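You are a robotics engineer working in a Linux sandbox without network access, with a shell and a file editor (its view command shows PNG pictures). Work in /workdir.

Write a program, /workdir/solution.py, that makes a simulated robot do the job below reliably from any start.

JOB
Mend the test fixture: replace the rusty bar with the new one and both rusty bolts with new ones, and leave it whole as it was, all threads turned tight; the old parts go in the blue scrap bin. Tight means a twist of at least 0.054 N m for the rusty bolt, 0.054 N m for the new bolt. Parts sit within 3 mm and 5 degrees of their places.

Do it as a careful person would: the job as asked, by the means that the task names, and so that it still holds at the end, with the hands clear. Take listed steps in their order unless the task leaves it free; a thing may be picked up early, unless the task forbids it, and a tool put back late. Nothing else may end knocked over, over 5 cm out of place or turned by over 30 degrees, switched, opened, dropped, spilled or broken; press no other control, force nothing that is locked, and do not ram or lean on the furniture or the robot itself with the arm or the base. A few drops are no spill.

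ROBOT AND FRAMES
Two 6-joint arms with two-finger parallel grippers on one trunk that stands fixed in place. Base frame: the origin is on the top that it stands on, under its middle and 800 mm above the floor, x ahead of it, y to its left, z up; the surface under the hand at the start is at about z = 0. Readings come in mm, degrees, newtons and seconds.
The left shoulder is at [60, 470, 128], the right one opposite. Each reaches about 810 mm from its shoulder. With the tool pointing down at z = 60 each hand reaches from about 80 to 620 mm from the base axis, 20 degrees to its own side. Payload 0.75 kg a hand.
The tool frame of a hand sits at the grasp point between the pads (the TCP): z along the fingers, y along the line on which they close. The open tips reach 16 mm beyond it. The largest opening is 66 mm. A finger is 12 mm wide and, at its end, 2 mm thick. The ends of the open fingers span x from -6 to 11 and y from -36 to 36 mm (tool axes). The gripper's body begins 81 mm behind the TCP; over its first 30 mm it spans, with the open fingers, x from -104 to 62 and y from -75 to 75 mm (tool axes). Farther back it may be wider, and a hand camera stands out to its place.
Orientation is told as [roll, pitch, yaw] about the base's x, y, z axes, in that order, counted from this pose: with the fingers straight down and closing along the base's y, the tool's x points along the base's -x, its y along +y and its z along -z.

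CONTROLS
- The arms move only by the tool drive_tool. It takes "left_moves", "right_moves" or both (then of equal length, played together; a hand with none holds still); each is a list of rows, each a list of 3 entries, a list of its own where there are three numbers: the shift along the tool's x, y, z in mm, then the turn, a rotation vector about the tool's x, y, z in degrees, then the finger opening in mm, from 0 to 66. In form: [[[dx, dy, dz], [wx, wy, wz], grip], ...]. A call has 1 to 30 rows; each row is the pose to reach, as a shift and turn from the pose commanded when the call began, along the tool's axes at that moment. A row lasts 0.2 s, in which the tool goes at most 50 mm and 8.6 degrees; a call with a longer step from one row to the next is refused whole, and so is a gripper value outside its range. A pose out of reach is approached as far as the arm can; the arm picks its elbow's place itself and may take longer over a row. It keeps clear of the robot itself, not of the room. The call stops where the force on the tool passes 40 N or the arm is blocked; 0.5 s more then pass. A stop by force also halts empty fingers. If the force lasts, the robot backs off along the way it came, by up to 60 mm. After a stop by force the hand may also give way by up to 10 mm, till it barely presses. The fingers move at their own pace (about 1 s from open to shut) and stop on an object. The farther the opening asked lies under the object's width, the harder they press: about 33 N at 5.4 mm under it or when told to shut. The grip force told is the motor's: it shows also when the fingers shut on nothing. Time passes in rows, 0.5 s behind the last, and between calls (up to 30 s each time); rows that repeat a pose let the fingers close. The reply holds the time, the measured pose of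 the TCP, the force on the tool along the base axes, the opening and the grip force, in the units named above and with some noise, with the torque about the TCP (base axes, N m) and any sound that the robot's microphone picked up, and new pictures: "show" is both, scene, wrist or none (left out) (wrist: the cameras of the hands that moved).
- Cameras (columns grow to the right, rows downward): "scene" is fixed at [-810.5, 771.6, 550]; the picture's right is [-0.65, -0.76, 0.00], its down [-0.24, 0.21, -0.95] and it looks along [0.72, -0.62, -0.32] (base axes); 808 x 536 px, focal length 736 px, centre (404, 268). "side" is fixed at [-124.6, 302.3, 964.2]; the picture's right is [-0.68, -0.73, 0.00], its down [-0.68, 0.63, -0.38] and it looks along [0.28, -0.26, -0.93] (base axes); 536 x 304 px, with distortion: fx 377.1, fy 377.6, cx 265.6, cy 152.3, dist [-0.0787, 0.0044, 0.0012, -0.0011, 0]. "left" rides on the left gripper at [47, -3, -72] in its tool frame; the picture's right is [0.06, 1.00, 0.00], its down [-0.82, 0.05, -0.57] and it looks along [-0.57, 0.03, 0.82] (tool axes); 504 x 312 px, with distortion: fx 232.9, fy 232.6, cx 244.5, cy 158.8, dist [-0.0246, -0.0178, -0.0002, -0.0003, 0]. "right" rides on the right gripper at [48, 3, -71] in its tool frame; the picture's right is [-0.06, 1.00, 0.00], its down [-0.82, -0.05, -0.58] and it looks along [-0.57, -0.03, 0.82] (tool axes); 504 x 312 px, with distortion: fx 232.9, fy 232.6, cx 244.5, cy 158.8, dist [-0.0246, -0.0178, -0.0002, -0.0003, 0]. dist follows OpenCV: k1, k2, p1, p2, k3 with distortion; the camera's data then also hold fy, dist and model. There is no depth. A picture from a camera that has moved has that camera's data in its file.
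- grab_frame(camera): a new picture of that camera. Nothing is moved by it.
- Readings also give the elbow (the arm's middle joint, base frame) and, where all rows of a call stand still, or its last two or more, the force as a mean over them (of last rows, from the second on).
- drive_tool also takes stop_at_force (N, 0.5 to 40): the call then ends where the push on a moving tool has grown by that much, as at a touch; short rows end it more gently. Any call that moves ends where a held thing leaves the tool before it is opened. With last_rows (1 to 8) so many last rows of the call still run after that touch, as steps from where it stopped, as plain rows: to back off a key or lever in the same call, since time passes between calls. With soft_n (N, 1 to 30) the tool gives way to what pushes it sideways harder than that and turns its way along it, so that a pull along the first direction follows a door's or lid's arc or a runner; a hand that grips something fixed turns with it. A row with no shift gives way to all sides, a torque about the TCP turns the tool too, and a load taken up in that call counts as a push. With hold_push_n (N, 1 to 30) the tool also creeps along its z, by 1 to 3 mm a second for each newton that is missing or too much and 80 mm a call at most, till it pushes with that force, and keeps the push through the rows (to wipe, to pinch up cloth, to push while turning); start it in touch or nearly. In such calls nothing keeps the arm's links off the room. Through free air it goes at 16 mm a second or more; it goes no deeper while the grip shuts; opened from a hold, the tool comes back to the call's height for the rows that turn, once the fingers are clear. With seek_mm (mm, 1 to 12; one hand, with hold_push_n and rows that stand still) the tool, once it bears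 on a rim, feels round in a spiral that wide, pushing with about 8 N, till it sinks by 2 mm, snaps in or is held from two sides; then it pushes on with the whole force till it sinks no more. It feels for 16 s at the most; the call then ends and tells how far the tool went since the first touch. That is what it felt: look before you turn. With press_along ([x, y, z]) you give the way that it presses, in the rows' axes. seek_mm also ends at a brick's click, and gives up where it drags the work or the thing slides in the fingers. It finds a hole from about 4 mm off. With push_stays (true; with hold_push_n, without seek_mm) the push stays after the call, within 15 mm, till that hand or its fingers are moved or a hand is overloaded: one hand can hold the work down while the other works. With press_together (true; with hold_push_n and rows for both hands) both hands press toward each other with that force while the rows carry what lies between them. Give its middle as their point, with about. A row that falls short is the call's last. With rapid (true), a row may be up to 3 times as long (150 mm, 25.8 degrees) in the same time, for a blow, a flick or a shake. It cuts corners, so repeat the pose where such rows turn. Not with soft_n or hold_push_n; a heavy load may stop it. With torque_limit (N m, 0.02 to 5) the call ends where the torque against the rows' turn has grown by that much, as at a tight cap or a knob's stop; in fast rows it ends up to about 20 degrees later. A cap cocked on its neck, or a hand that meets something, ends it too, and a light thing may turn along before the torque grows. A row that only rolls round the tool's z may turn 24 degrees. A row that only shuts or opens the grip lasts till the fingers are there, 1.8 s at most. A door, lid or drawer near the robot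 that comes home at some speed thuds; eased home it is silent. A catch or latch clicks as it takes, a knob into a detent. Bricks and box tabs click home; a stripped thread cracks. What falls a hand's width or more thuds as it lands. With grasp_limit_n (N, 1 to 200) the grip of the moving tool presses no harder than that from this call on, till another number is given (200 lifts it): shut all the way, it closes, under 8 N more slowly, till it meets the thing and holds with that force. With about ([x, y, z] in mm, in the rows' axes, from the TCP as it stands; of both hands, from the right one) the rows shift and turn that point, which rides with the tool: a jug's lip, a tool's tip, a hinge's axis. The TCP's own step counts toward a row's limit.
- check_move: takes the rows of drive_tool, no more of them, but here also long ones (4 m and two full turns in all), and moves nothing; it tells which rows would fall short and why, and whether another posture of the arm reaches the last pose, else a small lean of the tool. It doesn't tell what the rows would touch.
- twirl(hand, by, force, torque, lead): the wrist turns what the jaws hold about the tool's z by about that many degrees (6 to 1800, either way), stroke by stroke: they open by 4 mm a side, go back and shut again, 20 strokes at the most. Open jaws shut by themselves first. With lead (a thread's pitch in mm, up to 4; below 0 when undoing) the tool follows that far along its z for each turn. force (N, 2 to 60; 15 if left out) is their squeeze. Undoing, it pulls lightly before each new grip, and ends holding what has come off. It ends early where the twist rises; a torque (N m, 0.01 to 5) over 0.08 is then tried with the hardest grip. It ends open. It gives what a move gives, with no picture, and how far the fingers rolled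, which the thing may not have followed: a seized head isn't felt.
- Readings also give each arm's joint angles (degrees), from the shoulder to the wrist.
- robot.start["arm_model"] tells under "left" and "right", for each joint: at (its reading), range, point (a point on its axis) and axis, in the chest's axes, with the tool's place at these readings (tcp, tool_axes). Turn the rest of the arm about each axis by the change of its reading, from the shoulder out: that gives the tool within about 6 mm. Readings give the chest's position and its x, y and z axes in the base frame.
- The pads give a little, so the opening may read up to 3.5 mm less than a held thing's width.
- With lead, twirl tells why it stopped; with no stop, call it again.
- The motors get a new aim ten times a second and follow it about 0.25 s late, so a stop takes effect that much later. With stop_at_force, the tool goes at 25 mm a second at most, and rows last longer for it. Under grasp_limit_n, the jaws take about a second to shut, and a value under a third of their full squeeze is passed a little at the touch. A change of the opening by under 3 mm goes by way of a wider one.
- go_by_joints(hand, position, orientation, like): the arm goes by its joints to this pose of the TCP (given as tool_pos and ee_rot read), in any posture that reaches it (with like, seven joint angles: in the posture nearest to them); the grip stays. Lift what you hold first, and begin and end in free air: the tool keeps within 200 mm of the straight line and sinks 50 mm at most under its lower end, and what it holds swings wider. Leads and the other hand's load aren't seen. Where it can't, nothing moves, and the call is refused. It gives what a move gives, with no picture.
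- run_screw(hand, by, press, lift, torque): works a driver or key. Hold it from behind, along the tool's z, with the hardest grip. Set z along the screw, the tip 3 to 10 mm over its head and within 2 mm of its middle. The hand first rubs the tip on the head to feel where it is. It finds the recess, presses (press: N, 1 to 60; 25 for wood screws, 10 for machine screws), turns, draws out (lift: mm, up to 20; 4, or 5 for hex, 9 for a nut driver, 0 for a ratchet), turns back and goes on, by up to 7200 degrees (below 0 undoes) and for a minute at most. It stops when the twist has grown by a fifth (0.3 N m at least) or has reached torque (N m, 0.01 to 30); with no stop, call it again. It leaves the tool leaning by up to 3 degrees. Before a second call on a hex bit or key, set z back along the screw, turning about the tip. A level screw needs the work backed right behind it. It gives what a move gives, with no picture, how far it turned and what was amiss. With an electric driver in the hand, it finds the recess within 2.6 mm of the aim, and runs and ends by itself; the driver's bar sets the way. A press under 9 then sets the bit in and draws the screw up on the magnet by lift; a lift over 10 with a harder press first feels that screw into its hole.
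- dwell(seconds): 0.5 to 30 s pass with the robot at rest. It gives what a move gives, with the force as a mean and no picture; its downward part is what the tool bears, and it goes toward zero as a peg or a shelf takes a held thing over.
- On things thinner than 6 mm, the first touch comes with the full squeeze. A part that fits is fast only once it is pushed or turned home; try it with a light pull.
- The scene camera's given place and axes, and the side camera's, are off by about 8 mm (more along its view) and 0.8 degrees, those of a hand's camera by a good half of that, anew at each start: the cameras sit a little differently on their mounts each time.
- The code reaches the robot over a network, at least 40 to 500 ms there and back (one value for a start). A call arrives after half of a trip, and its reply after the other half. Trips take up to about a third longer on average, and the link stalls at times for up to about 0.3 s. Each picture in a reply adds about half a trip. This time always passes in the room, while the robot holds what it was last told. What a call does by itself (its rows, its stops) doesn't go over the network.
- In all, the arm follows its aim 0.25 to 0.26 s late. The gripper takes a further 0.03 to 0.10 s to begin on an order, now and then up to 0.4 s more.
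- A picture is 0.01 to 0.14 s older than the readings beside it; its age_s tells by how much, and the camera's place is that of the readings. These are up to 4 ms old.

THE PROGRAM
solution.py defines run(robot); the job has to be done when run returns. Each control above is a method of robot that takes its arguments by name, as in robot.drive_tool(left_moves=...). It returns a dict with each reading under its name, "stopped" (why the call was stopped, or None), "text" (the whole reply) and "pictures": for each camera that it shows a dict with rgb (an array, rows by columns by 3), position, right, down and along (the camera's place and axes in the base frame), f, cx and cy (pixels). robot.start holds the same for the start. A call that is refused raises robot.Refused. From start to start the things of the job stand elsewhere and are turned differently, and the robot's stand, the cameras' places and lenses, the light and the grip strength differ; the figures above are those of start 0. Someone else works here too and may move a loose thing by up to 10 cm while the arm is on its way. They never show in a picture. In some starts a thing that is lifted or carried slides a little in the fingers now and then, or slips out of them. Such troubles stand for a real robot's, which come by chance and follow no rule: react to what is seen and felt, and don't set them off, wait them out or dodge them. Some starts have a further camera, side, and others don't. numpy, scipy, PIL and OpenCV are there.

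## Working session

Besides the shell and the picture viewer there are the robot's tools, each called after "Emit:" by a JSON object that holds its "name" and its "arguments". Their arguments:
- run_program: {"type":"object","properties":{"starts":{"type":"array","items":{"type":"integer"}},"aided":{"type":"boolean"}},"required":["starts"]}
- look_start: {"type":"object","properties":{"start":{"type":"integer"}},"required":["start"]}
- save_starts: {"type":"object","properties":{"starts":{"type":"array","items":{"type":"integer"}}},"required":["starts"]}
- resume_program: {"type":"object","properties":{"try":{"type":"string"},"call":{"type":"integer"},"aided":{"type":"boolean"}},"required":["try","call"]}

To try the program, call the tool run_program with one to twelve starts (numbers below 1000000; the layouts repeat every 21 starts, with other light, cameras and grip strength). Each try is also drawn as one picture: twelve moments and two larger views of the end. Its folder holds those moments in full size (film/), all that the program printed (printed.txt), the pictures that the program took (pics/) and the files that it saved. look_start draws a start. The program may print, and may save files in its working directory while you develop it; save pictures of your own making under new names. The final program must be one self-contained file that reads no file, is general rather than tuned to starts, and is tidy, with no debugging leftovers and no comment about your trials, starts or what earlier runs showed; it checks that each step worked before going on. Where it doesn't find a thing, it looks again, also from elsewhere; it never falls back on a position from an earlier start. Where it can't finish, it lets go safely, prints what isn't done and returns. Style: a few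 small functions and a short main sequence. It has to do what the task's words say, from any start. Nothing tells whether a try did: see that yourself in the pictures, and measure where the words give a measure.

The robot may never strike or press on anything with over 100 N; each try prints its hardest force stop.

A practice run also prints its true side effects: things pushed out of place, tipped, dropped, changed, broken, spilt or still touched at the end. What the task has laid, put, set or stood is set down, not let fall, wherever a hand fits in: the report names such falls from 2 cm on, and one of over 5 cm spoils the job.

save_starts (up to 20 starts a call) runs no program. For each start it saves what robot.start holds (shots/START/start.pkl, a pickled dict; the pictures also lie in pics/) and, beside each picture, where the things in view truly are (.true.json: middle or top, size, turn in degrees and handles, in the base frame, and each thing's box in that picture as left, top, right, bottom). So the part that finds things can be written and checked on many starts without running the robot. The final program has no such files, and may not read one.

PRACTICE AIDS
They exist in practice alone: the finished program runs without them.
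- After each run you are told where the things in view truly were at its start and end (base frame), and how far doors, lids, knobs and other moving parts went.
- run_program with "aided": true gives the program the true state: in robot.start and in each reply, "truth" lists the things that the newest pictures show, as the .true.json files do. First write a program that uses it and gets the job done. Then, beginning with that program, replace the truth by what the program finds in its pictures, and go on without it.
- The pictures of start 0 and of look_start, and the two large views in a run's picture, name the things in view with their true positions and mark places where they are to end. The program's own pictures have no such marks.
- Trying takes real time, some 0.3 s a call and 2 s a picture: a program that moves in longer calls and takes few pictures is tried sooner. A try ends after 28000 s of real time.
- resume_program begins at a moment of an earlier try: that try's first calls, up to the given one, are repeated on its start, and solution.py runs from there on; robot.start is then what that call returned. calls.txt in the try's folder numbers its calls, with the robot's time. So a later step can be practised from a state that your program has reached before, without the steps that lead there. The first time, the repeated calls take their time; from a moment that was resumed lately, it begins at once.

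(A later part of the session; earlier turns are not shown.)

```bash
cd /workdir && cat src/d_belief.py src/e_arm.py src/f_plan.py
```

```text
# ---------------------------------------------------------------- estimation

class Body:
    """A thing with its pose: in the room, or in the frame of the arm or the other thing that carries it."""

    def __init__(self, name, solids, T, carrier):
        self.name, self.solids, self.pose, self.carrier = name, solids, T, carrier

    def correct(self, change):
        self.pose = nudge(self.pose, change)

    @property
    def place(self):
        return self.carrier.place @ self.pose if self.carrier else self.pose

    def pieces(self, frame=np.eye(4)):
        T = inv(frame) @ self.place
        return [solid.moved(T) for solid in self.solids]

    def camera(self, view, shift=np.zeros(6), change=np.zeros(6)):
        """A picture's camera in this thing's frame, were the thing nudged by shift and the arm's joints by change."""
        if self.carrier is view.owner:
            eye = view.owner.mount
        else:
            eye = inv(self.carrier.place) @ view.camera if self.carrier else view.place(change)
        return inv(nudge(self.pose, shift)) @ eye


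class Belief:
    """One Gaussian over the errors of all poses and joint readings, six numbers for each member."""

    def __init__(self):
        self.members, self.cov = [], np.zeros((0, 0))

    def add(self, member, spread):
        member.slot = len(self.cov) + np.arange(6)
        self.members.append(member)
        self.cov = np.pad(self.cov, (0, 6))
        return self.loosen(member, spread)

    def reset(self, member, T, spread, carrier=None):
        member.pose, member.carrier = T, carrier
        self.cov[member.slot], self.cov[:, member.slot] = 0, 0
        return self.loosen(member, spread)

    def loosen(self, member, spread):
        self.cov[member.slot, member.slot] += np.square(spread) + 1e-6
        return member

    def fit(self, thing, view, solids, among, shifts):
        """Lays the outline of a thing's pieces on a picture's edges, beginning with the best of these nudges of it.

        Gives the share of the outline that fits, its length in points, and a function that adopts the result."""
        outline = Outline(solids, view, thing.camera(view, shifts.mean(0)), among)
        places = np.stack([view.pixels(outline.X, thing.camera(view, shift)) for shift in shifts], 1)
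        shift = shifts[(outline.match(places).sum(0) * (1 - 0.004 * norm(shifts - shifts.mean(0), axis=1))).argmax()]
        slots = np.r_[thing.slot, view.owner.slot]
        root = np.linalg.cholesky(self.cov[np.ix_(slots, slots)])
        z = np.linalg.solve(root, np.r_[shift, np.zeros(6)])

        def camera(z):
            return thing.camera(view, *np.split(root @ z, 2))

        for span in (5, 3, 2, 2):
            outline = Outline(solids, view, camera(z), among).snap(span)
            trust = min(1.0, 60 / max(1, outline.weight.sum())) / (0.2 * span) ** 2
            for _ in range(3):
                misfit = outline.misfit(camera(z))
                J = np.array([outline.misfit(camera(z + 1e-3 * e)) - misfit for e in np.eye(12)]) / 1e-3
                weighted = J * trust / (1 + (misfit * 4 / span) ** 2)
                information = weighted @ J.T + np.eye(12)
                z = z - np.linalg.solve(information, weighted @ misfit + z)

        def adopt():
            gain = self.cov[:, slots] @ inv(root).T
            self.cov -= gain @ (np.eye(12) - inv(information)) @ gain.T
            for member in self.members:
                member.correct(gain[member.slot] @ z)

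        good = (outline.weight > 0.25) & (abs(outline.misfit(camera(z))) < 0.9 * outline.weight)
        counts = evenly(outline.normal) * outline.seen
        return SimpleNamespace(share=counts @ good / (counts.sum() + 0.2), length=outline.seen.sum(), adopt=adopt,
                               pose=nudge(thing.pose, root[:6] @ z), surprise=norm(z))
# ---------------------------------------------------------------- the arms

class Miss(Exception):
    """A step has not worked out."""


class Lag:
    """Learns how far each joint trails its command: by an offset of the whole command, by a drift of its own,
    by its sag under load, and by its friction."""

    def __init__(self):
        self.value = np.r_[np.zeros(12), 0, 0.8, 0.45, 0, 0.1, 0, np.ones(6)]
        self.cov = np.diag(np.repeat([3.8, 0.6, 0.01, 0.35, 0.25], [3, 3, 6, 6, 6]) ** 2)

    @staticmethod
    def terms(T, J, sense):
        lever, load = np.eye(6), J[2] / 8
        lever[:3, 3:] = np.radians(np.cross(np.eye(3), T[:3, 3] - (150, 0, 150)).T)
        friction = [0.09, 0.11, 0.35, 0.13, 0.14, 0.15] + abs(load) * [0, 0.58, 0.1, 0, 0, 0]
        return np.c_[np.linalg.solve(J, lever), np.eye(6), np.diag(load), np.diag(sense * friction)]

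    def learn(self, T, J, sense, lag, moved, pace):
        self.cov[6:12, 6:12] += np.eye(6) * (0.03 ** 2 + 1e-5 * abs(moved).sum())
        self.cov[18:, 18:] += np.diag(0.03 ** 2 + 2e-4 * abs(moved))
        used = sense != 0
        H, noise = self.terms(T, J, sense)[used], np.hypot(0.12, 0.02 * np.minimum(pace, 6))[used]
        gain = self.cov @ H.T @ inv(H @ self.cov @ H.T + np.diag(noise ** 2))
        self.value += gain @ np.clip(lag[used] - H @ self.value, -0.8, 0.8)
        self.value[18:] = np.clip(self.value[18:], 0.5, 2)
        self.cov -= gain @ H @ self.cov

    def restart(self, spread):
        """After a stop the command is where the tool is, to within so many mm."""
        self.value[:12], self.cov[:12], self.cov[:, :12] = 0, 0, 0
        self.cov[:6, :6] = np.diag(np.repeat([spread, spread / 5], 3) ** 2)


class Arm:
    """One arm. It is steered in joint angles, so that each joint's offset and friction can be made up for."""

    JOINTS = [0, 1, 3, 4, 5, 6]

    def __init__(self, robot, side, belief):
        self.robot, self.side, self.belief = robot, side, belief
        self.sign = 1 if side == "left" else -1
        model, chest = robot.start["arm_model"][side], np.array(robot.start["chest position"])
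        self.axes, self.points, self.zero, self.limits = (
            np.array(model[key], float)[self.JOINTS] for key in ("axis", "point", "at", "range"))
        self.points += chest
        self.zero_pose = pose(model["tcp"] + chest, Rotation.from_matrix(np.transpose(model["tool_axes"])).as_matrix())
        self.lag, self.offsets, self.white = Lag(), np.array([0, -0.85, 0.8, 0, 0, 0]), None
        belief.add(self, [1.0, 0.5, 0.5, 2.5, 1.3, 3.0])
        self.read(robot.start)
        self.command, self.grip = self.q.copy(), min(66, self.opening)
        self.mount = inv(self.fk(self.q)[0]) @ told_camera(robot.start["pictures"][side])

    def correct(self, change):
        self.offsets = self.offsets + change

    @property
    def place(self):
        return self.fk(self.q + self.offsets)[0]

    def fk(self, q):
        """The tool's pose at these joint angles, and its Jacobian."""
        T, axes, points = np.eye(4), [], []
        for axis, point, angle in zip(unit(self.axes), self.points, q - self.zero):
            axes.append(T[:3, :3] @ axis)
            points.append(apply(T, point))
            R = rot(axis * angle)
            T = T @ pose(point - R @ point, R)
        T = T @ self.zero_pose
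        return T, np.c_[np.radians(np.cross(axes, T[:3, 3] - np.array(points))), axes].T

    def ik(self, target, q):
        """Joint angles near q that give this pose; None where there are none."""
        for _ in range(40):
            T, J = self.fk(q)
            step = np.linalg.solve(J.T @ J + 1e-4 * np.eye(6), J.T @ gap(target, T))
            q = q + step * min(1, 20 / (abs(step).max() + 1e-9))
            if abs(step).max() < 1e-3:
                return wrap(q)

    def read(self, reply):
        """Takes in a reply's readings; the joint angles are made to agree with the tool's pose, which is read finer."""
        self.reply = reply
        position, angles, joints, self.opening, force, torque = (reply[f"{self.side}_{key}"] for key in (
            "tool_pos", "ee_rot", "joint angles", "opening", "contact_force", "torque"))
        read = pose(position, Rotation.from_euler("xyz", angles, degrees=True).as_matrix() @ DOWN_POSE)
        q = np.array(joints)[self.JOINTS]
        T, J = self.fk(q)
        weighted = J.T * np.repeat([0.06, 0.25], 3)
        self.q = q + np.linalg.solve(weighted @ J + np.eye(6), weighted @ gap(read, T))
        self.force, self.torque = np.array(force), np.array(torque)

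    def drive(self, moves, **options):
        """Plays moves of the tool from the pose last commanded. Gives the reason of a stop, or an empty text."""
        rows = [[T[:3, 3].round(3).tolist(), np.round(turn, 3).tolist(), float(self.grip)] for T, turn in moves]
        self.read(self.robot.drive_tool(**{self.side + "_moves": rows}, **options))
        stop = self.reply["stopped"] or "out of reach" * ("out of reach" in self.reply["text"])
        if stop:
            self.command = self.q.copy()
            self.lag.restart(1 if self.reply["stopped"] else 4)
        return stop

    def send(self, path, **options):
        """Commands these joint angles, one set for each row."""
        for first in range(0, len(path), 30):
            moves = [inv(self.fk(self.command)[0]) @ self.fk(q)[0] for q in path[first:first + 30]]
            stop = self.drive([(T, rotvec(T)) for T in moves], **options)
            if stop:
                return stop
            self.command = np.array(path[first:first + 30][-1])
        return ""

    def reach(self, target):
        """Joint angles for a pose that keep away from the joints' ends and the awkward postures, or None."""
        q = self.ik(target, np.array([60.0, 0, 90, 0, 80, 0]))
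        if q is not None and (abs(q - self.limits.mean(1)) < np.ptp(self.limits, axis=1) / 2 - 5).all():
            return q if q[1] > -52 and q[2] > 38 and q[4] > 20 and abs(q[3]) < 110 else None

    def line(self, target, speed, bow=0):
        """Joint angles, one set for each row, that take the tool to a pose: straight, or bowed away from the trunk."""
        start, goal = self.q + self.offsets, self.reach(target)
        goal = self.ik(target, start) if goal is None else goal
        if goal is None:
            raise Miss(f"the {self.side} arm does not reach that far")
        rates = [self.fk(start + (goal - start) * share)[1] @ (goal - start) for share in (0, 0.5, 1)]
        count = np.ceil(max(max((norm(v[:3]) + 2 * bow) / (0.2 * speed), norm(v[3:]) / 6.5) for v in rates) + 1e-6)
        path = []
        for share in np.arange(1, count + 1) / count:
            q = start + (goal - start) * share
            point = self.place[:3, 3] * (1 - share) + target[:3, 3] * share + (bow * np.sin(np.pi * share), 0, 0)
            straight = self.ik(pose(point, self.fk(q)[0][:3, :3]), q)
            path.append(q if straight is None else straight)
        return np.array(path) - self.offsets

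    def follow(self, path, learn=True, **options):
        """Moves through these joint angles, leading each joint by its lag, and ends with no strain in the joints."""
        start, turned, sense, rows = self.q, self.q, np.zeros(6), []
        for q in path:
            moving = abs(q - turned) > 0.04
            sense, turned = np.where(moving, np.sign(q - turned), sense), np.where(moving, q, turned)
            rows.append(np.where(sense, q + Lag.terms(*self.fk(q), sense) @ self.lag.value, self.command))
        at_rest = np.where(sense, q + Lag.terms(*self.fk(q), 0 * sense) @ self.lag.value, self.command)
        stop = self.send(rows + rows[-1:] * 2 + [at_rest], **options)
        moved = self.q - start
        self.belief.loosen(self, np.sqrt(abs(moved)) * 0.02 + [0.01, 0.03, 0.03, 0.08, 0.08, 0.08])
        if learn and not stop:
            self.lag.learn(*self.fk(q), sense, rows[-1] - self.q, moved, abs(moved) / len(path))
        return stop

    def go(self, target, speed=160, learn=True, **options):
        return self.follow(self.line(target, speed), learn, **options)

    def settle(self, target, within=1.0, speed=60):
        """Goes to a pose and, with the three large joints, makes up for what its position is off."""
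        stop = self.go(target, speed)
        for _ in range(3):
            miss = gap(target, self.place)[:3]
            if stop or norm(miss / within) < 1:
                break
            stop = self.follow([self.q + np.r_[np.linalg.solve(self.fk(self.q)[1][:3, :3], 0.8 * miss), 0, 0, 0]])
        return stop

    def set_grip(self, opening, force=200):
        self.grip = opening
        self.send([self.command], grasp_limit_n=force)
        return self.opening

    def roll(self, angle, **options):
        """Turns the tool about its own axis, once the fingers are where they are told to be."""
        turns = np.linspace(0, angle, int(abs(angle) / 22.5 + 1.999))
        stop = self.drive([(np.eye(4), (0, 0, turn)) for turn in turns], **options)
        if not stop:
            self.command = self.ik(self.fk(self.command)[0] @ flat(0, 0, 0, angle), self.q)
        return stop

    def look(self):
        q = self.q
        view = View(self.robot.grab_frame(camera=self.side)["pictures"][self.side], self,
                    lambda change: self.fk(q + self.offsets + change)[0] @ self.mount)
        view.hide(fingers(self.opening), self.mount)
        return view

    def calibrate(self, views):
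        """Finds where the camera truly sits on the hand, by the open fingers, and how it shows the bench's colour."""
        colours = np.concatenate([view.rgb[view.mask([WORK_AREA]) & view.clear > 0] for view in views])
        colours = colours[colours[:, 0] > 0.8 * colours[:, 2]]
        self.white = np.median(colours[colours[:, 1] > np.percentile(colours[:, 1], 35)], 0)
        view, parts = copy.copy(views[0]), fingers(66)
        view.rgb, view.clear = np.max([view.rgb for view in views], 0), np.ones_like(view.clear)
        ends = self.belief.add(Body("fingers", parts[:2], np.eye(4), self), [4, 4, 4, 0.5, 0.5, 0.5])
        shifts = grid(steps(13, 1), steps(13, 1), steps(8, 4))
        self.mount = inv(self.belief.fit(ends, view, parts[:2], parts[2:], shifts).pose) @ self.mount
        for view in views:
            view.hide(fingers(66), self.mount)
# ---------------------------------------------------------------- the bench as seen from above

CELL = 1.5
CELLS = np.stack(np.meshgrid(np.arange(-130, 330, CELL), np.arange(-460, 440, CELL)), -1)


def from_above(views, z, evidence, hidden=()):
    """Joins what the pictures tell about each cell at height z; the nearer pictures count more.

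    evidence(view, lay) gives that for one picture, where lay(image) lays an image of it out on the cells."""
    X, total, weights = np.dstack([CELLS, np.full(CELLS.shape[:2], z)]), 0, 0.03
    for view in views:
        pixels = view.pixels(X).astype(np.float32)

        def lay(image):
            return cv2.remap(np.float32(image), pixels, None, cv2.INTER_LINEAR)

        weight = lay(view.clear > view.mask([*TRUNK, *hidden], grow=3)) * (300 / norm(X - view.camera[:3, 3], axis=-1)) ** 5
        total, weights = total + weight * evidence(view, lay), weights + weight
    return np.float32(total / weights)


def stencil(solids, yaw, size=121):
    """The cells that these pieces cover when turned by yaw."""
    covered = np.zeros((size, size), np.uint8)
    for solid in solids:
        corners = (solid.points @ rot((0, 0, yaw)).T)[:, :2] / CELL + size // 2
        cv2.fillConvexPoly(covered, cv2.convexHull(np.round(corners).astype(np.int32)), 1)
    return covered


def peaks(scores, yaws, count, apart):
    """The best places on the bench in a stack of score maps, one map for each yaw."""
    best, found = np.max(scores, 0), []
    for _ in range(count):
        cell = np.unravel_index(best.argmax(), best.shape)
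        found.append(flat(*CELLS[cell], 0, yaws[np.argmax([score[cell] for score in scores])]))
        best[norm(CELLS - CELLS[cell], axis=-1) < apart] = -1
    return found


def by_colour(views, layers, yaws, count, hidden=()):
    """Places where a thing's colours are seen. Each layer is a kind, its height and its pieces."""
    scores = np.zeros((len(yaws), *CELLS.shape[:2]), np.float32)
    for kind, height, solids in layers:
        plan = from_above(views, height, lambda view, lay: 2 * lay(view.tint(kind)) - 1, hidden)
        for score, yaw in zip(scores, yaws):
            inside = stencil(solids, yaw)
            around = cv2.dilate(inside, np.ones((13, 13))) - inside
            score += cv2.filter2D(plan, -1, inside / inside.sum() - around / around.sum())
    return peaks(scores, yaws, count, 40)


def oriented_edges(view, lay):
    """How strong an edge runs through each cell, for twelve ways across it."""
    r, g, b = np.log(lay(view.rgb) + 12).transpose(2, 0, 1)
    image = cv2.GaussianBlur(np.dstack([g, 2.5 * (b - r)]), (0, 0), 0.8)
    dx, dy = cv2.Sobel(image, -1, 1, 0), cv2.Sobel(image, -1, 0, 1)
    strength = np.array([abs(dx * np.cos(a) + dy * np.sin(a)).max(-1) for a in np.radians(np.arange(0, 180, 15, dtype=np.float32))])
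    return np.clip((strength - np.roll(strength, 6, 0) * 1.5) / (strength + 0.15), -0.3, 1)


def by_edges(views, solids, rest, yaws, count, hidden):
    """Places where edges are seen all round the outline that these pieces have from above when posed as rest."""
    edges, scores = from_above(views, rest[2, 3], oriented_edges, hidden), []
    for yaw in yaws:
        covered = cv2.GaussianBlur(np.float32(stencil([solid.moved(rest) for solid in solids], yaw, 61)), (0, 0), 1.2)
        dx, dy = cv2.Sobel(covered, -1, 1, 0), cv2.Sobel(covered, -1, 0, 1)
        rim, way = np.float32(abs(covered - 0.5) < 0.25), np.round(np.degrees(np.arctan2(dy, dx)) / 15) % 12
        rim[rim > 0] = evenly(unit(np.c_[dx[rim > 0], dy[rim > 0]]))
        scores.append(sum(cv2.filter2D(edges[k], -1, rim * (way == k)) for k in range(12)) / rim.sum())
    return [T @ rest for T in peaks(scores, yaws, count, 20)]


def nearest(views, place, count):
    """The nearest of the pictures that have this place in clear view."""
    views = sorted(views, key=lambda view: (-int(view.at(view.clear, view.pixels(place[:3, 3]))), norm(gap(view.camera, place)[:3])))
    return views[:count]


def support(views, solids, among, guess):
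    """How well all pictures together show these pieces near a guess of their pose, and where they show them best."""
    shifts = grid(steps(6, 1.5), steps(6, 1.5), steps(2, 2))[:, :3]
    pieces, total, length = [solid.moved(guess) for solid in solids], 0, 3
    for view in nearest(views, guess, 6):
        outline = Outline(pieces, view, view.camera, among)
        weights = evenly(outline.normal) * (300 / norm(gap(view.camera, guess)[:3])) ** 3
        total += weights @ outline.match(view.pixels(outline.X[:, None] + shifts))
        length += weights @ view.at(view.clear, outline.u)
    return total.max() / length, pose(shifts[total.argmax()]) @ guess
```

```bash
cd /workdir && cat src/g_bench.py src/g_find.py src/h_job.py
```

```text
# ---------------------------------------------------------------- the bench and what is on it

CARRY_HEIGHT = 160
LEVEL = np.array([1, 1, 0.02, 0.02, 0.02, 1])
UNKNOWN = pose((0, 0, -1000))


def looking_at(arm, point, R, distance, aside=0):
    """The tool's pose, turned as R, that shows a point from that far: between open fingers, or beside shut ones."""
    way = (rot((0, -12 if aside else -24, 0)) @ rot((aside, 0, 0)))[:, 2]
    return pose(point - R @ (arm.mount[:3, 3] + distance * way), R)


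def crowding(poses, opening, obstacles):
    """A cost for how near the hand comes to these pieces at these poses."""
    parts, cost = hand(opening), 0
    wire = np.concatenate([part.wire() for part in parts])
    for T, obstacle in itertools.product(poses, obstacles):
        corners = apply(inv(T), obstacle.points)
        depth = max(obstacle.depth(apply(T, wire)).max(), *(part.depth(corners).max() for part in parts))
        cost += max(0, depth + 10) ** 2 * (0.2 if obstacle.kind in ("bench", "far side") else 1)
    return cost


class Bench:
    def __init__(self, robot):
        self.belief, self.things, self.blanks, self.busy, self.surveys = Belief(), [], [], None, 0
        self.arms = self.left, self.right = [Arm(robot, side, self.belief) for side in ("left", "right")]
        self.fixture = self.add("test fixture", FIXTURE, np.eye(4))
        self.bin = self.add("scrap bin", BIN)
        self.old_bar = self.add("rusty bar", bar_shape("rust"), SEAT, self.fixture)
        self.new_bar = self.add("new bar", bar_shape("brass"))
        self.old_bolts = [self.add("rusty bolt", bolt_shape("rust", "rust"), flat(0, y, HOME, 0), self.fixture) for y in HOLES]
        self.new_bolts = [self.add("new bolt", bolt_shape("thread", "steel")) for _ in HOLES]

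    def add(self, name, solids, T=UNKNOWN, carrier=None):
        self.things.append(self.belief.add(Body(name, solids, T, carrier), np.zeros(6)))
        return self.things[-1]

    def load(self, carrier):
        return [thing for thing in self.things if thing.carrier is carrier]

    @property
    def bars(self):
        """The bar that is on the fixture, if any."""
        return [thing for thing in self.load(self.fixture) if "bar" in thing.name]

    def strain(self, arm, T, opening, but=None):
        """A cost for having the tool at this pose: for the arm's posture and for what the hand comes near."""
        q = arm.reach(T)
        if q is None:
            return np.inf
        obstacles = SURROUNDINGS + [wall.moved(self.bin.place) for wall in BIN_WALLS]
        obstacles += [piece for thing in self.things if thing not in (but, self.bin) and thing.carrier not in self.arms
                      for piece in thing.pieces() if piece.kind not in ("socket", "insert")]
        return crowding([T], opening, obstacles) + 0.2 * abs(q[5]) + 0.3 * abs(q[3]) + max(0, 70 - q[2])

    def travel(self, arm, target):
        """Brings an arm to a pose by way of the carrying height, round the trunk, with the other arm out of its way."""
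        if self.busy not in (None, arm):
            self.park(self.busy)
        self.busy, way = arm, gap(target, arm.place)
        far = norm(way[:2]) > 30 or norm(way[3:]) > 40
        lifts = [raised(T, CARRY_HEIGHT - T[2, 3]) for T in (arm.place, target) if far and T[2, 3] < CARRY_HEIGHT - 5]
        for goal in lifts + [target]:
            for bow in (0, 40, 80):
                path = arm.line(goal, 160, bow)
                if crowding([arm.fk(q + arm.offsets)[0] for q in path[2:-2]], arm.grip, TRUNK) < 10:
                    break
            check(arm.follow(path))

    def park(self, arm):
        self.travel(arm, pose((160, 320 * arm.sign, 230), facing(0)))
        self.busy = None

    def view(self, arm, point, turns, distance):
        """Takes a picture of a point with the tool turned in one of these ways; the first ones are preferred."""
        arm.grip = 0 if self.load(arm) else 66
        options = [looking_at(arm, point, R, distance, aside) for R in turns for aside in ((0,) if arm.grip else (-27, 27))]
        costs = [self.strain(arm, T, arm.grip) + 25 * k for k, T in enumerate(options)]
        if min(costs) > 900:
            raise Miss("there is no room for a look")
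        self.travel(arm, options[np.argmin(costs)])
        return arm.look()

    def fit(self, thing, view, shifts, together=()):
        """Fits a thing to a picture, together with these things on it; all others only hide parts of it."""
        own = [thing, *together]
        near = [other for other in self.things if other not in own and norm(gap(other.place, thing.place)[:3]) < 220]
        solids, among = ([piece for other in group for piece in other.pieces(thing.place)] for group in (own, near))
        return self.belief.fit(thing, view, solids, among, shifts)

    def measure(self, thing, view, spread, shifts, least=0.45):
        """Corrects a thing's pose from a picture. False if it isn't seen near where it was thought to be."""
        fit = self.fit(self.belief.loosen(thing, spread), view, shifts)
        if fit.share > least:
            fit.adopt()
        return fit.share > least


def check(stop):
    if stop:
        raise Miss(stop)
# ---------------------------------------------------------------- finding things

STANDING = flat(0, 0, TIP, 0)
LYING = pose((0, 0, 8.6), rot((0, -96, 0)))


def upright(place):
    return place[2, 2] > 0.8


def likely_places(thing, views, hidden):
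    """Guesses of a loose thing's pose from the plan of the bench."""
    kind, half_turn = thing.solids[0].kind, np.arange(0, 180, 10)
    if "bin" in thing.name:
        return [T @ flat(0, 0, 0, yaw) for T in by_colour(views, [(kind, 60, BIN)], half_turn, 1) for yaw in (0, 180)]
    if "bar" in thing.name:
        return [T @ pose((0, 0, BAR_HALF + lift), rot((0, roll, 0)))
                for T in by_colour(views, [(kind, 18, thing.solids[:1])], half_turn, 2, hidden)
                for lift, roll in ((0, 0), (4, 0), (8, 0), (5, -22), (5, 22))]
    return (by_edges(views, thing.solids, STANDING, (0, 30), 8, hidden)
            + by_edges(views, thing.solids, raised(STANDING, 8), (0, 30), 5, hidden)
            + by_edges(views, thing.solids, LYING, np.arange(0, 360, 15), 7, hidden))


def freedom(thing):
    """How far a loose thing's pose may be from a guess of it."""
    if "bin" in thing.name:
        return 4 * LEVEL
    if "bar" in thing.name:
        return np.array([2, 2, 1.5, 2.5, 2.5, 3])
    return np.array([2, 2, 1, 0.2, 0.2, 8] if upright(thing.place) else [2, 2, 1, 6, 6, 6])


def locate(bench, thing, views, placed):
    """Finds a loose thing in the pictures of a survey, among the things that are placed already."""
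    hidden = [piece for other in placed for piece in other.pieces()]

    def judged(guess):
        score, place = support(views, thing.solids, hidden, guess)
        blanks = sum(norm(place[:2, 3] - blank) < 20 for blank in bench.blanks)
        tilt = angle_between(place[:3, 2], UP)
        return score - 0.2 * ramp(place[0, 3], 240, 300) - 0.15 * blanks - 0.04 * ramp(tilt, 0, 25), place

    best = max(map(judged, likely_places(thing, views, hidden)), key=lambda option: option[0])
    turns = [(0, 0, 5), (6, 0, 0), (0, 9, 0), (0, 0, 2.5), (6, 0, 0), (0, 5, 0), (3, 0, 0)]
    for turn in turns if "bar" in thing.name else [(0, 0, 15), (0, 0, 7)] if upright(best[1]) else []:
        options = [judged(best[1] @ pose(R=rot(np.multiply(turn, way)))) for way in (-1, 1)]
        best = max([best, *options], key=lambda option: option[0])
    thing.pose = best[1]
    bench.belief.reset(thing, thing.pose, freedom(thing))


def find_fixture(bench, views):
    """Finds the fixture in one arm's pictures, which also tells how far that arm's readings are off."""
    fixture, fits = bench.fixture, []
    layers = [("dark", 50, FIXTURE[1:2])] + [(bar.solids[0].kind, 70, bar.solids[:1]) for bar in bench.bars]
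    for view in views[-2:]:
        for T in by_colour([view], layers, np.arange(-90, 90, 6), 2):
            shift = np.r_[gap(T, fixture.pose)[:5] * (1, 1, 0, 0, 0), wrap(heading(T[:3, 0]) - heading(fixture.pose[:3, 0]), 180)]
            fits.append((bench.fit(fixture, view, shift + around(12, steps(6, 3)), bench.bars), view))
    fit, first = max(fits, key=lambda pair: pair[0].share * min(pair[0].length, 150) * (pair[0].pose[0, 3] < 240))
    if fit.share < 0.5:
        raise Miss("the fixture is not to be seen")
    fit.adopt()
    for view in views[::-1]:
        fit = bench.fit(fixture, view, around(3), bench.bars)
        if view is not first and fit.share > 0.5:
            fit.adopt()


def survey(bench):
    """Looks the bench over with each free hand, from other places each time, and finds all that stands on it."""
    x, z = ((130, 230), (170, 210), (115, 260))[bench.surveys % 3]
    bench.surveys += 1
    bench.belief.loosen(bench.fixture, [100, 100, 0, 0, 0, 30])
    views = []
    for arm in bench.arms:
        if not bench.load(arm):
            arm.grip = 66
            for y in (350, 280, 210, 140, 70):
                bench.travel(arm, pose((x, y * arm.sign, z), facing(-90 * arm.sign)))
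                views.append(arm.look())
            if arm.white is None:
                arm.calibrate(views[-5:])
            find_fixture(bench, views[-5:])
    placed = [bench.fixture, *bench.load(bench.fixture)]
    for thing in bench.things:
        if thing.carrier is None and thing is not bench.fixture:
            locate(bench, thing, views, placed)
            placed.append(thing)


def measure_fixture(bench, view, together):
    """Corrects the fixture's pose from a picture; it may have been pushed since it was last seen."""
    for spread, shifts in ((0.4, around(3)), (8, around(13.5, steps(6, 3)))):
        fit = bench.fit(bench.belief.loosen(bench.fixture, spread * LEVEL), view, shifts, together)
        if fit.share > 0.5 and fit.surprise < 5:
            return fit.adopt()
    raise Miss("the fixture is not where it was")


def inspect(bench, arm):
    """Looks along the fixture and measures it, and how its bar lies on it."""
    turns = [facing(-90 * arm.sign, pitch) for pitch in (0, 20, 35)]
    view = bench.view(arm, apply(bench.fixture.place, (0, 0, 50)), turns, 215)
    measure_fixture(bench, view, [])
    for bar in bench.bars:
        if not bench.measure(bar, view, 1.5 * LEVEL, around(4.5)):
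            raise Miss(f"the {bar.name} is not seen on its seat")
# ---------------------------------------------------------------- picking and placing

def width(thing):
    return 17 if "bolt" in thing.name else 26


def grasps(thing):
    """The tool's poses, in the thing's frame, by which it can be held; each with a cost."""
    if "bar" in thing.name:
        options = [(yaw, pitch, cost) for yaw in (-90, 90) for pitch, cost in ((25, 0), (0, 10), (45, 40), (-20, 40))]
    elif upright(thing.place):
        options = [(yaw, pitch, cost) for yaw in range(0, 360, 60) for pitch, cost in ((25, 0), (0, 80), (45, 60))]
    else:
        options = [(heading(-thing.place[2, :2]), pitch, cost) for pitch, cost in ((52, 0), (40, 20), (65, 30), (84, 60))]
    return [(pose(R=facing(yaw, pitch)) @ pose(-PAD), cost) for yaw, pitch, cost in options]


def best_place(bench, arm, thing, held, places):
    """The cost of the place for a held thing that suits the arm best, and which of these places that is."""
    costs = [bench.strain(arm, place @ inv(held), width(thing) + 8, thing) for place in places]
    return min(costs), np.argmin(costs)


def plan_grasp(bench, thing, places, arms):
    """The arm and the grasp that suit best both for picking a thing up and for bringing it to one of these places."""
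    options = [(cost + bench.strain(arm, thing.place @ grasp, width(thing) + 16, thing), arm, grasp)
               for arm in arms for grasp, cost in grasps(thing)]
    best = 1500, None, None
    for cost, arm, grasp in sorted(options, key=lambda option: option[0]):
        if cost < best[0]:
            cost += best_place(bench, arm, thing, inv(grasp), places)[0]
            best = min(best, (cost, arm, grasp), key=lambda option: option[0])
    if best[1] is None:
        bench.blanks.append(thing.place[:2, 3])
        raise Miss(f"there is no room to take hold of the {thing.name}")
    return best[1:]


def observe(bench, thing, view):
    if thing.carrier is bench.fixture:
        measure_fixture(bench, view, bench.bars)
    elif not bench.measure(thing, view, freedom(thing), around(9)):
        bench.blanks.append(thing.place[:2, 3])
        raise Miss(f"the {thing.name} is not where it was seen")


def holds(arm, thing):
    return -4 < arm.opening - width(thing) < 3.5


def take(bench, arm, thing, held, height):
    """Shuts the fingers on a thing that lies between them as held says, and lifts it."""
    arm.set_grip(0)
    if not holds(arm, thing):
        raise Miss(f"the fingers have not closed on the {thing.name}")
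    bench.belief.reset(thing, nudge(held, np.r_[0, -held[1, 3], 0, 0, 0, 0]), [1.5, 0.3, 1.5, 1, 3, 1.5], arm)
    check(arm.go(raised(arm.place, height), speed=50, learn=False))


def measure_held(bench, thing, view):
    """Finds how a thing lies in the fingers; it may have slid."""
    slides = (0.4, grid(x=steps(2, 1), z=steps(2, 1))), (5, grid(x=steps(9, 1.5), z=steps(9, 1.5), pitch=steps(18, 6)))
    for spread, shifts in slides:
        fit = bench.fit(bench.belief.loosen(thing, np.multiply([1, 0.05, 1, 0.2, 2, 0.2], spread)), view, shifts)
        if holds(thing.carrier, thing) and fit.share > 0.5 and fit.surprise < 5:
            return fit.adopt()
    raise Miss(f"the {thing.name} is not seen in the fingers")


def pick(bench, thing, places):
    arm, grasp = plan_grasp(bench, thing, places, bench.arms)
    if thing.carrier is bench.fixture:
        inspect(bench, arm)
    else:
        R = (thing.place @ grasp)[:3, :3]
        turns = [R] + [facing(heading(-R[:, 0]) + turn) for turn in (0, -45, 45, -90, 90)]
        observe(bench, thing, bench.view(arm, thing.place[:3, 3], turns, 170))
        arm, grasp = plan_grasp(bench, thing, places, [arm])
    arm.grip = 50
    bench.travel(arm, raised(thing.place @ grasp, 28))
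    observe(bench, thing, arm.look())
    arm.set_grip(width(thing) + 16)
    check(arm.settle(thing.place @ grasp, 1.3))
    take(bench, arm, thing, pose((inv(arm.place) @ thing.place)[:3, 3], grasp[:3, :3].T), 35)


def let_go(bench, thing, by, carrier, T):
    """Opens the fingers by so much and draws the hand up, leaving the thing at T on its new carrier."""
    arm = thing.carrier
    if not holds(arm, thing):
        raise Miss(f"the {thing.name} has left the fingers")
    arm.set_grip(width(thing) + by)
    bench.belief.reset(thing, T, np.zeros(6), carrier)
    arm.go(raised(arm.place, 30), speed=80, learn=False)


def set_down(bench, thing, places, carrier):
    """Lowers a held thing onto the best of these places and lets it go."""
    arm = thing.carrier
    place = places[best_place(bench, arm, thing, thing.pose, places)[1]]
    tool = place @ inv(thing.pose)
    bench.travel(arm, raised(tool, 125))
    check(arm.go(raised(tool, 12), speed=80, learn=False))
    arm.go(tool, speed=30, learn=False)
    let_go(bench, thing, 6, carrier, inv(carrier.place) @ place if carrier else place)
    arm.go(raised(arm.place, 90))


def bin_places(bench, thing):
    """Places on the floor of the bin: the bolts stand at its low front, the bar lies along its middle."""
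    if "bar" in thing.name:
        return [bench.bin.place @ flat(0, 8, 3 + BAR_HALF, yaw) for yaw in (0, 180)]
    x = -28 if thing is bench.old_bolts[0] else 28
    return [bench.bin.place @ flat(x, -38, 3 + TIP, yaw) for yaw in range(0, 360, 30)]


def view_bin(bench, arm):
    """Measures the bin. Gives the picture."""
    turns = [facing(yaw) for yaw in (90, 45, 0, -45, -90)]
    view = bench.view(arm, apply(bench.bin.place, (0, 0, 40)), turns, 260)
    if not bench.measure(bench.bin, view, 3 * LEVEL, around(9, steps(4, 4))):
        raise Miss("the bin is not where it was")
    return view


def scrap(bench, thing):
    """Takes a rusty part off the fixture, or from where it has fallen, and sets it down in the bin."""
    if thing.carrier is bench.fixture and "bolt" in thing.name:
        unscrew(bench, thing)
    elif thing.carrier in (None, bench.fixture):
        pick(bench, thing, bin_places(bench, thing))
    if thing.carrier in bench.arms:
        arm = thing.carrier
        measure_held(bench, thing, view_bin(bench, arm))
        set_down(bench, thing, bin_places(bench, thing), bench.bin)
        view = arm.look()
        if (view.tint("rust") * view.mask(bench.bin.pieces()) * view.clear).sum() < 40:
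            thing.carrier = None
            raise Miss(f"the {thing.name} is not seen in the bin")


def seats(bench):
    return [bench.fixture.place @ SEAT @ flat(0, 0, 0, yaw) for yaw in (0, 180)]


def off_seat(bar):
    """How far the bar's ends are from the middle of their seat, across it or along it."""
    ends = np.array([(0, y, 0) for y in HOLES])
    return abs(apply(inv(SEAT) @ bar.pose, ends) - ends)[:, :2].max()


def lay_bar(bench, bar):
    arm = bar.carrier
    way = best_place(bench, arm, bar, bar.pose, seats(bench))[1]

    def tool(height):
        return raised(seats(bench)[way], height) @ inv(bar.pose)

    if norm(gap(arm.place, tool(35))[:3]) > 15:
        view = bench.view(arm, apply(bench.fixture.place, (0, 0, 50)), [tool(0)[:3, :3]], 200)
        measure_held(bench, bar, view)
        measure_fixture(bench, view, [])
    bench.travel(arm, tool(22))
    measure_held(bench, bar, arm.look())
    check(arm.settle(tool(7), (0.7, 0.7, 2), 40))
    check(arm.go(tool(-2), speed=20, learn=False))
    let_go(bench, bar, 12, bench.fixture, SEAT)


def fit_bar(bench, bar):
    """Lays the new bar on its seat, and again until it is seen from both ends to lie between the lips."""
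    for _ in range(5):
        if bar.carrier not in bench.arms:
            pick(bench, bar, seats(bench))
        arms = sorted(bench.arms, key=lambda arm: arm is not bar.carrier)
        lay_bar(bench, bar)
        for arm in arms:
            inspect(bench, arm)
            if off_seat(bar) > 1.8:
                break
        else:
            return
    raise Miss("the new bar does not lie on its seat")
```

```bash
cd /workdir && cat src/i_bolts.py src/j_main.py dev/harness.py dev/mk.py
```

```text
# ---------------------------------------------------------------- bolts

TAPS = [(0, 0), (0, 0), (1.2, 0), (-1.2, 0), (0, 1.2), (0, -1.2), (2.2, 0), (-2.2, 0), (1.2, 1.2), (-1.2, -1.2)]


def hole_at(bench, hole, height):
    """The point on the axis of one of the bar's holes at this height over the fixture's foot."""
    return apply(bench.bars[0].place, (0, hole, height - SEAT[2, 3]))


def over_head(bench, bolt, yaw, height=0, centred=False):
    """The tool's pose for turning a bolt: on its axis, or with its head in the middle of the pads."""
    return pose(apply(bench.fixture.place, (*bolt.pose[:2, 3], HOME + height)), facing(yaw)) @ pose((-PAD[0] * centred, 0, -13.5))


def view_head(bench, arm, bolt):
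    """Looks at a bolt from just above it, and measures how high a new one stands and how it is turned."""
    arm.grip = 40
    bench.travel(arm, over_head(bench, bolt, 90, 28))
    view = arm.look()
    measure_fixture(bench, view, bench.bars)
    if "new" in bolt.name:
        bench.belief.reset(bolt, flat(*bolt.pose[:2, 3], (HOME + LOOSE) / 2, 0), [0.3, 0.3, 4, 0.3, 0.3, 20], bench.fixture)
        if not bench.measure(bolt, view, 0, grid(z=steps(6, 0.75), yaw=steps(30, 7.5))):
            raise Miss("the new bolt is not seen in its hole")
    arm.grip = 30


def grip_head(arm, force):
    if not 15.2 < arm.set_grip(0, force) < 20:
        raise Miss("the fingers have not closed on the bolt's head")


def stroke(bench, arm, bolt, sense):
    """Turns a bolt half a turn, in (sense 1) or out (-1). True if it stopped the hand."""
    start, arm.grip = 30 + 90 * sense, 30
    check(arm.roll(wrap(heading(-arm.place[:3, 0]) - 30) + 30 - start))
    target = pose(over_head(bench, bolt, start)[:3, 3], arm.place[:3, :3])
    if norm(gap(target, arm.place)[:3] / (1.5, 1.5, 1.2)) > 1:
        check(arm.settle(target, (1.5, 1.5, 1.2)))
    grip_head(arm, 15)
    stop = arm.roll(180 * sense, torque_limit=0.1 if sense > 0 else 0.4)
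    if "torque" not in stop:
        check(stop)
    return bool(stop)


def wrench(bench, arm, bolt, start, end, **options):
    """Turns a bolt slowly, with its head in the middle of the pads. Gives the reason of a stop."""
    check(arm.settle(over_head(bench, bolt, start, centred=True)))
    grip_head(arm, 20)
    stop = arm.go(over_head(bench, bolt, end, centred=True), speed=2, learn=False, **options)
    arm.set_grip(30)
    return stop


def comes_out(bench, arm, bolt):
    """Pulls lightly at a bolt while undoing it a little more. True if it follows."""
    arm.set_grip(30)
    check(arm.settle(over_head(bench, bolt, 60, 5, True), 1.3))
    grip_head(arm, 12)
    target = over_head(bench, bolt, 90, 13, True)
    if arm.go(target, speed=10, learn=False) or gap(target, arm.place)[2] > 3.5 or not holds(arm, bolt):
        arm.set_grip(30)
        check(arm.go(over_head(bench, bolt, 90)))
        return False
    return True


def unscrew(bench, bolt):
    arm = bench.right
    inspect(bench, arm)
    for strokes in (11, 3, 4):
        view_head(bench, arm, bolt)
        check(wrench(bench, arm, bolt, 60, 120))
        for _ in range(strokes):
            stroke(bench, arm, bolt, -1)
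        if comes_out(bench, arm, bolt):
            return take(bench, arm, bolt, pose(PAD, facing(0).T), 50)
    raise Miss("the rusty bolt does not come out")


def over_hole(bench, hole):
    return [pose(hole_at(bench, hole, HOME - HEAD + TIP), rot((0, 0, yaw))) for yaw in range(0, 360, 30)]


def find_hole(bench, bolt, tool):
    """Taps a held bolt down on a hole, looking anew each time, till its tip goes in. Gives the tap that did it."""
    arm = bolt.carrier
    for tap in TAPS:
        check(arm.go(tool(8), speed=60))
        view = arm.look()
        measure_held(bench, bolt, view)
        measure_fixture(bench, view, bench.bars)
        aside = pose(rot((0, 0, heading(-arm.place[:3, 0]))) @ (*tap, 0))
        check(arm.settle(aside @ tool(3), (0.7, 0.7, 2)))
        check(arm.go(aside @ tool(-6), speed=15, learn=False))
        if gap(arm.place, tool(-6))[2] < 3:
            return aside
        check(arm.go(raised(arm.place, 6), learn=False))
    raise Miss("the new bolt does not go into its hole")


def insert(bench, bolt, hole):
    """Picks a new bolt up and sticks it through the bar, down to the mouth of the thread."""
    if bolt.carrier is None:
        pick(bench, bolt, over_hole(bench, hole))
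    if bolt.carrier in bench.arms:
        arm = bolt.carrier
        measure_held(bench, bolt, arm.look())
        way = best_place(bench, arm, bolt, bolt.pose, over_hole(bench, hole))[1]

        def tool(height):
            return raised(over_hole(bench, hole)[way], height) @ inv(bolt.pose)

        bench.travel(arm, tool(35))
        view = arm.look()
        measure_held(bench, bolt, view)
        measure_fixture(bench, view, bench.bars)
        aside = find_hole(bench, bolt, tool)
        check(arm.go(aside @ tool(-24), speed=25, learn=False))
        let_go(bench, bolt, 12, bench.fixture, flat(0, hole, LOOSE, 0))


def tighten(bench, arm, bolt):
    """Turns a bolt that is down by its flats. True if it stops the hand and is then seen to have stood still."""
    flats = heading(bolt.place[:3, 0])
    start = 100 + wrap(flats - 100, 60)
    stop = wrench(bench, arm, bolt, start, start - 70, torque_limit=0.13)
    view_head(bench, arm, bolt)
    return "torque" in stop and abs(wrap(heading(bolt.place[:3, 0]) - flats, 60)) < 8


def screw(bench, bolt):
    arm, resists = bench.right, False
    inspect(bench, arm)
    view_head(bench, arm, bolt)
    for _ in range(10):
        if resists and bolt.pose[2, 3] < HOME + 1.5:
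            if tighten(bench, arm, bolt):
                return
        else:
            check(arm.go(over_head(bench, bolt, 120), speed=60))
            resists = any(stroke(bench, arm, bolt, 1) for _ in range(6))
            arm.set_grip(30)
            check(arm.go(raised(arm.place, 20), learn=False))
            view_head(bench, arm, bolt)
    raise Miss("the new bolt does not get tight")
# ---------------------------------------------------------------- the job

def withdraw(bench):
    """After a miss: notes what the hands have lost, opens those that are empty and draws them up."""
    for arm in bench.arms:
        for thing in bench.load(arm):
            if not holds(arm, thing):
                in_bin = "rusty" in thing.name and (abs((inv(bench.bin.place) @ thing.place)[:2, 3]) < 45).all()
                bench.belief.reset(thing, UNKNOWN, np.zeros(6), bench.bin if in_bin else None)
        if not bench.load(arm):
            arm.set_grip(max(arm.opening + 6, 30) if arm.opening < 60 else 66)
        if arm.place[2, 3] < CARRY_HEIGHT:
            arm.go(raised(arm.place, CARRY_HEIGHT - arm.place[2, 3]), speed=80, learn=False)


def persist(bench, step, *args):
    """Does a step; after each miss the bench is looked over anew and the step is taken up again. True if it worked."""
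    for attempt in range(6):
        try:
            if attempt:
                withdraw(bench)
                if step is not survey:
                    survey(bench)
            step(bench, *args)
            return True
        except (Miss, bench.left.robot.Refused) as miss:
            print(f"Trouble: {miss}.")
    return False


def clear_hands(bench):
    """Sets down what a hand still holds, on a free part of the bench, and takes both hands away."""
    withdraw(bench)
    for arm in bench.arms:
        for thing in bench.load(arm):
            height = TIP if "bolt" in thing.name else BAR_HALF
            set_down(bench, thing, [flat(x, y * arm.sign, height, yaw) for x in (60, 130, 200) for y in (160, 260, 360)
                                    for yaw in range(0, 360, 90)], None)
        bench.park(arm)


def run(robot):
    bench = Bench(robot)
    bench.busy = bench.right
    job = [("finding the parts", survey)]
    job += [(f"scrapping rusty bolt {k}", scrap, bolt) for k, bolt in enumerate(bench.old_bolts, 1)]
    job += [("scrapping the rusty bar", scrap, bench.old_bar), ("fitting the new bar", fit_bar, bench.new_bar)]
    job += [(f"putting in new bolt {k}", insert, *pair) for k, pair in enumerate(zip(bench.new_bolts, HOLES), 1)]
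    job += [(f"tightening new bolt {k}", screw, bolt) for k, bolt in enumerate(bench.new_bolts, 1)]
    while job and persist(bench, *job[0][1:]):
        job.pop(0)
    try:
        clear_hands(bench)
    except (Miss, robot.Refused) as miss:
        print(f"The hands could not be cleared: {miss}.")
    print("Not done: " + ", ".join(name for name, *_ in job) + "." if job else "The fixture is mended.")
import pickle,traceback,io,builtins,time
np.set_printoptions(suppress=True,linewidth=170,precision=2)
OUT=io.StringIO(); LOG=[]; TAG=[]; FITS=[]; LAST={}
def note(*a): builtins.print(f"{LAST.get('t',0):6.1f} {len(LOG):4d}",*a,file=OUT); open('out.txt','w').write(OUT.getvalue())
def print(*a): note('PRINT',*a); builtins.print(f"{LAST.get('t',0):.0f}s call {len(LOG)} {'/'.join(TAG)}",*a)
class Spy:
    def __init__(s,robot):
        s.r=robot; s.start=robot.start; s.Refused=robot.Refused; LAST.update(robot.start)
    def __getattr__(s,name):
        def f(**k):
            o=getattr(s.r,name)(**k); LOG.append((name,'/'.join(TAG),k,o)); LAST.update(o)
            odd=[l[:150] for l in o['text'].split('\n') if any(w in l for w in('sound','hear','crack','stopped','short','thud'))]
            if odd: note('  !',TAG[-1:] ,odd)
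            return o
        return f
def things(name,o=None): return [(t['centre'],t.get('yaw'),t.get('tilt')) for t in (o or LAST).get('truth',[]) if t['name'].endswith(name) and 'centre' in t]
def traced(f,loud=True):
    @functools.wraps(f)
    def g(*a,**k):
        TAG.append(f.__name__)
        if loud: note('>',f.__name__,*[getattr(x,'name',getattr(x,'side',x)) for x in a[1:] if isinstance(x,(Body,Arm,int,float,str))])
        try: r=f(*a,**k)
        finally: TAG.pop()
        if loud and isinstance(r,(bool,np.bool_,str)): note('<',f.__name__,r)
        return r
    return g
def where(thing,o=None):
    tr=sorted(things(thing.name,o),key=lambda t:norm(np.subtract(t[0],thing.place[:3,3])))
    s=f'at {thing.place[:3,3].round(1)} {heading(thing.place[:3,0]):.0f} {angle_between(thing.place[:3,2],UP):.1f}'
    if thing.carrier: s+=f' rel {thing.pose[:3,3].round(1)} {rotvec(thing.pose).round(1) if isinstance(thing.carrier,Body) else round(heading(-thing.pose[[2,0],2]),1)}'
    return s+''.join(f' T{t}' for t in tr[:1])
_fit=Belief.fit
def fit(self,thing,view,solids,among,shifts):
    r=_fit(self,thing,view,solids,among,shifts); A=view.owner; adopt=r.adopt
    rec=dict(name=thing.name,pic=getattr(view,'index',None),tag='/'.join(TAG),share=r.share,n=r.length,surprise=r.surprise,solids=[(s.points,s.kind) for s in solids],among=[(s.points,s.kind) for s in among],before=thing.camera(view),after=r.camera,clear=np.packbits(view.clear),white=A.white,side=A.side,adopted=False); FITS.append(rec); k=len(FITS)-1
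    def ad():
        b=thing.camera(view); adopt(); rec['adopted']=True
        if 'find_fixture' not in TAG: note(f'    fit{k} {thing.name} {r.share:.2f}/{r.length}/{r.surprise:.1f} d',gap(inv(thing.camera(view)),inv(b))[:3].round(1),where(thing,view.reply))
    if (r.share<=.5 or r.surprise>=5) and 'find_fixture' not in TAG: note(f'    poor{k} {thing.name} {r.share:.2f}/{r.length}/{r.surprise:.1f}')
    r.adopt=ad; return r
Belief.fit=fit
_look=Arm.look
def look(self):
    v=_look(self); v.q=self.q; v.index=len(LOG)-1; v.reply=LOG[-1][3]; return v
Arm.look=look
def say(A,tag='',target=None):
    note('   ',tag,A.place[:3,3].round(1) if target is None else gap(A.place,target).round(1),'F',A.force.round(1),'Tz',A.torque[2],'op',A.opening)
_go=Arm.go
def go(self,target,*a,**k):
    r=_go(self,target,*a,**k); e=gap(self.place,target)
    if not k.get('learn',True) or norm(e[:3])>4: say(self,'go',target)
    return r
Arm.go=go
_settle=Arm.settle
def settle(self,target,*a,**k):
    n=len(LOG); r=_settle(self,target,*a,**k); note('    settle',len(LOG)-n,gap(self.place,target).round(1)); return r
Arm.settle=settle
_loc=locate
def locate(bench,thing,views,placed):
    _loc(bench,thing,views,placed); note('    located',thing.name,where(thing,{'truth':[t for v in views for t in v.reply.get('truth',[])]}))
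_ff=find_fixture
def find_fixture(bench,views):
    k=len(FITS); _ff(bench,views); note('    fixture',*[f"{f['share']:.2f}{'*'*f['adopted']}" for f in FITS[k:]],where(bench.fixture),views[0].owner.offsets.round(1))
_pg=plan_grasp
def plan_grasp(bench,thing,places,arms):
    arm,g=_pg(bench,thing,places,arms); T=thing.place@g; note('    plan',arm.side,round(heading(-T[:3,0])),round(angle_between(-T[:3,2],UP))); return arm,g
_st=stroke
def stroke(bench,arm,bolt,sense):
    n=len(LOG); r=_st(bench,arm,bolt,sense); ops=[l[3][arm.side+'_opening'] for l in LOG[n:]]
    note('    stroke',len(LOG)-n,gap(arm.place,over_head(bench,bolt,0))[:3].round(1),ops[-2:],arm.force.round(0),arm.torque[2]); return r
for _n in 'survey pick scrap unscrew screw fit_bar lay_bar insert find_hole wrench inspect comes_out tighten set_down withdraw view_head take'.split(): globals()[_n]=traced(globals()[_n])
for _n in 'stroke find_fixture view_bin'.split(): globals()[_n]=traced(globals()[_n],False)
main=run
def run(robot):
    t0=time.process_time()
    try: main(Spy(robot))
    except Exception: traceback.print_exc(file=OUT); builtins.print('CRASH',traceback.format_exc()[-400:])
    finally: note('cpu',round(time.process_time()-t0)); pickle.dump((robot.start,LOG),open('log.pkl','wb')); pickle.dump(FITS,open('fits.pkl','wb'))
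import sys,glob
files=sorted(glob.glob('/workdir/src/*.py'))+([] if sys.argv[1:]==['final'] else ['/workdir/dev/harness.py']+sys.argv[1:])
s='\n\n'.join(open(f).read() for f in files)
if sys.argv[1:]!=['final']: s=s.replace('surprise=norm(z))','surprise=norm(z), camera=camera(z))')
open('/workdir/solution.py','w').write(s)
```

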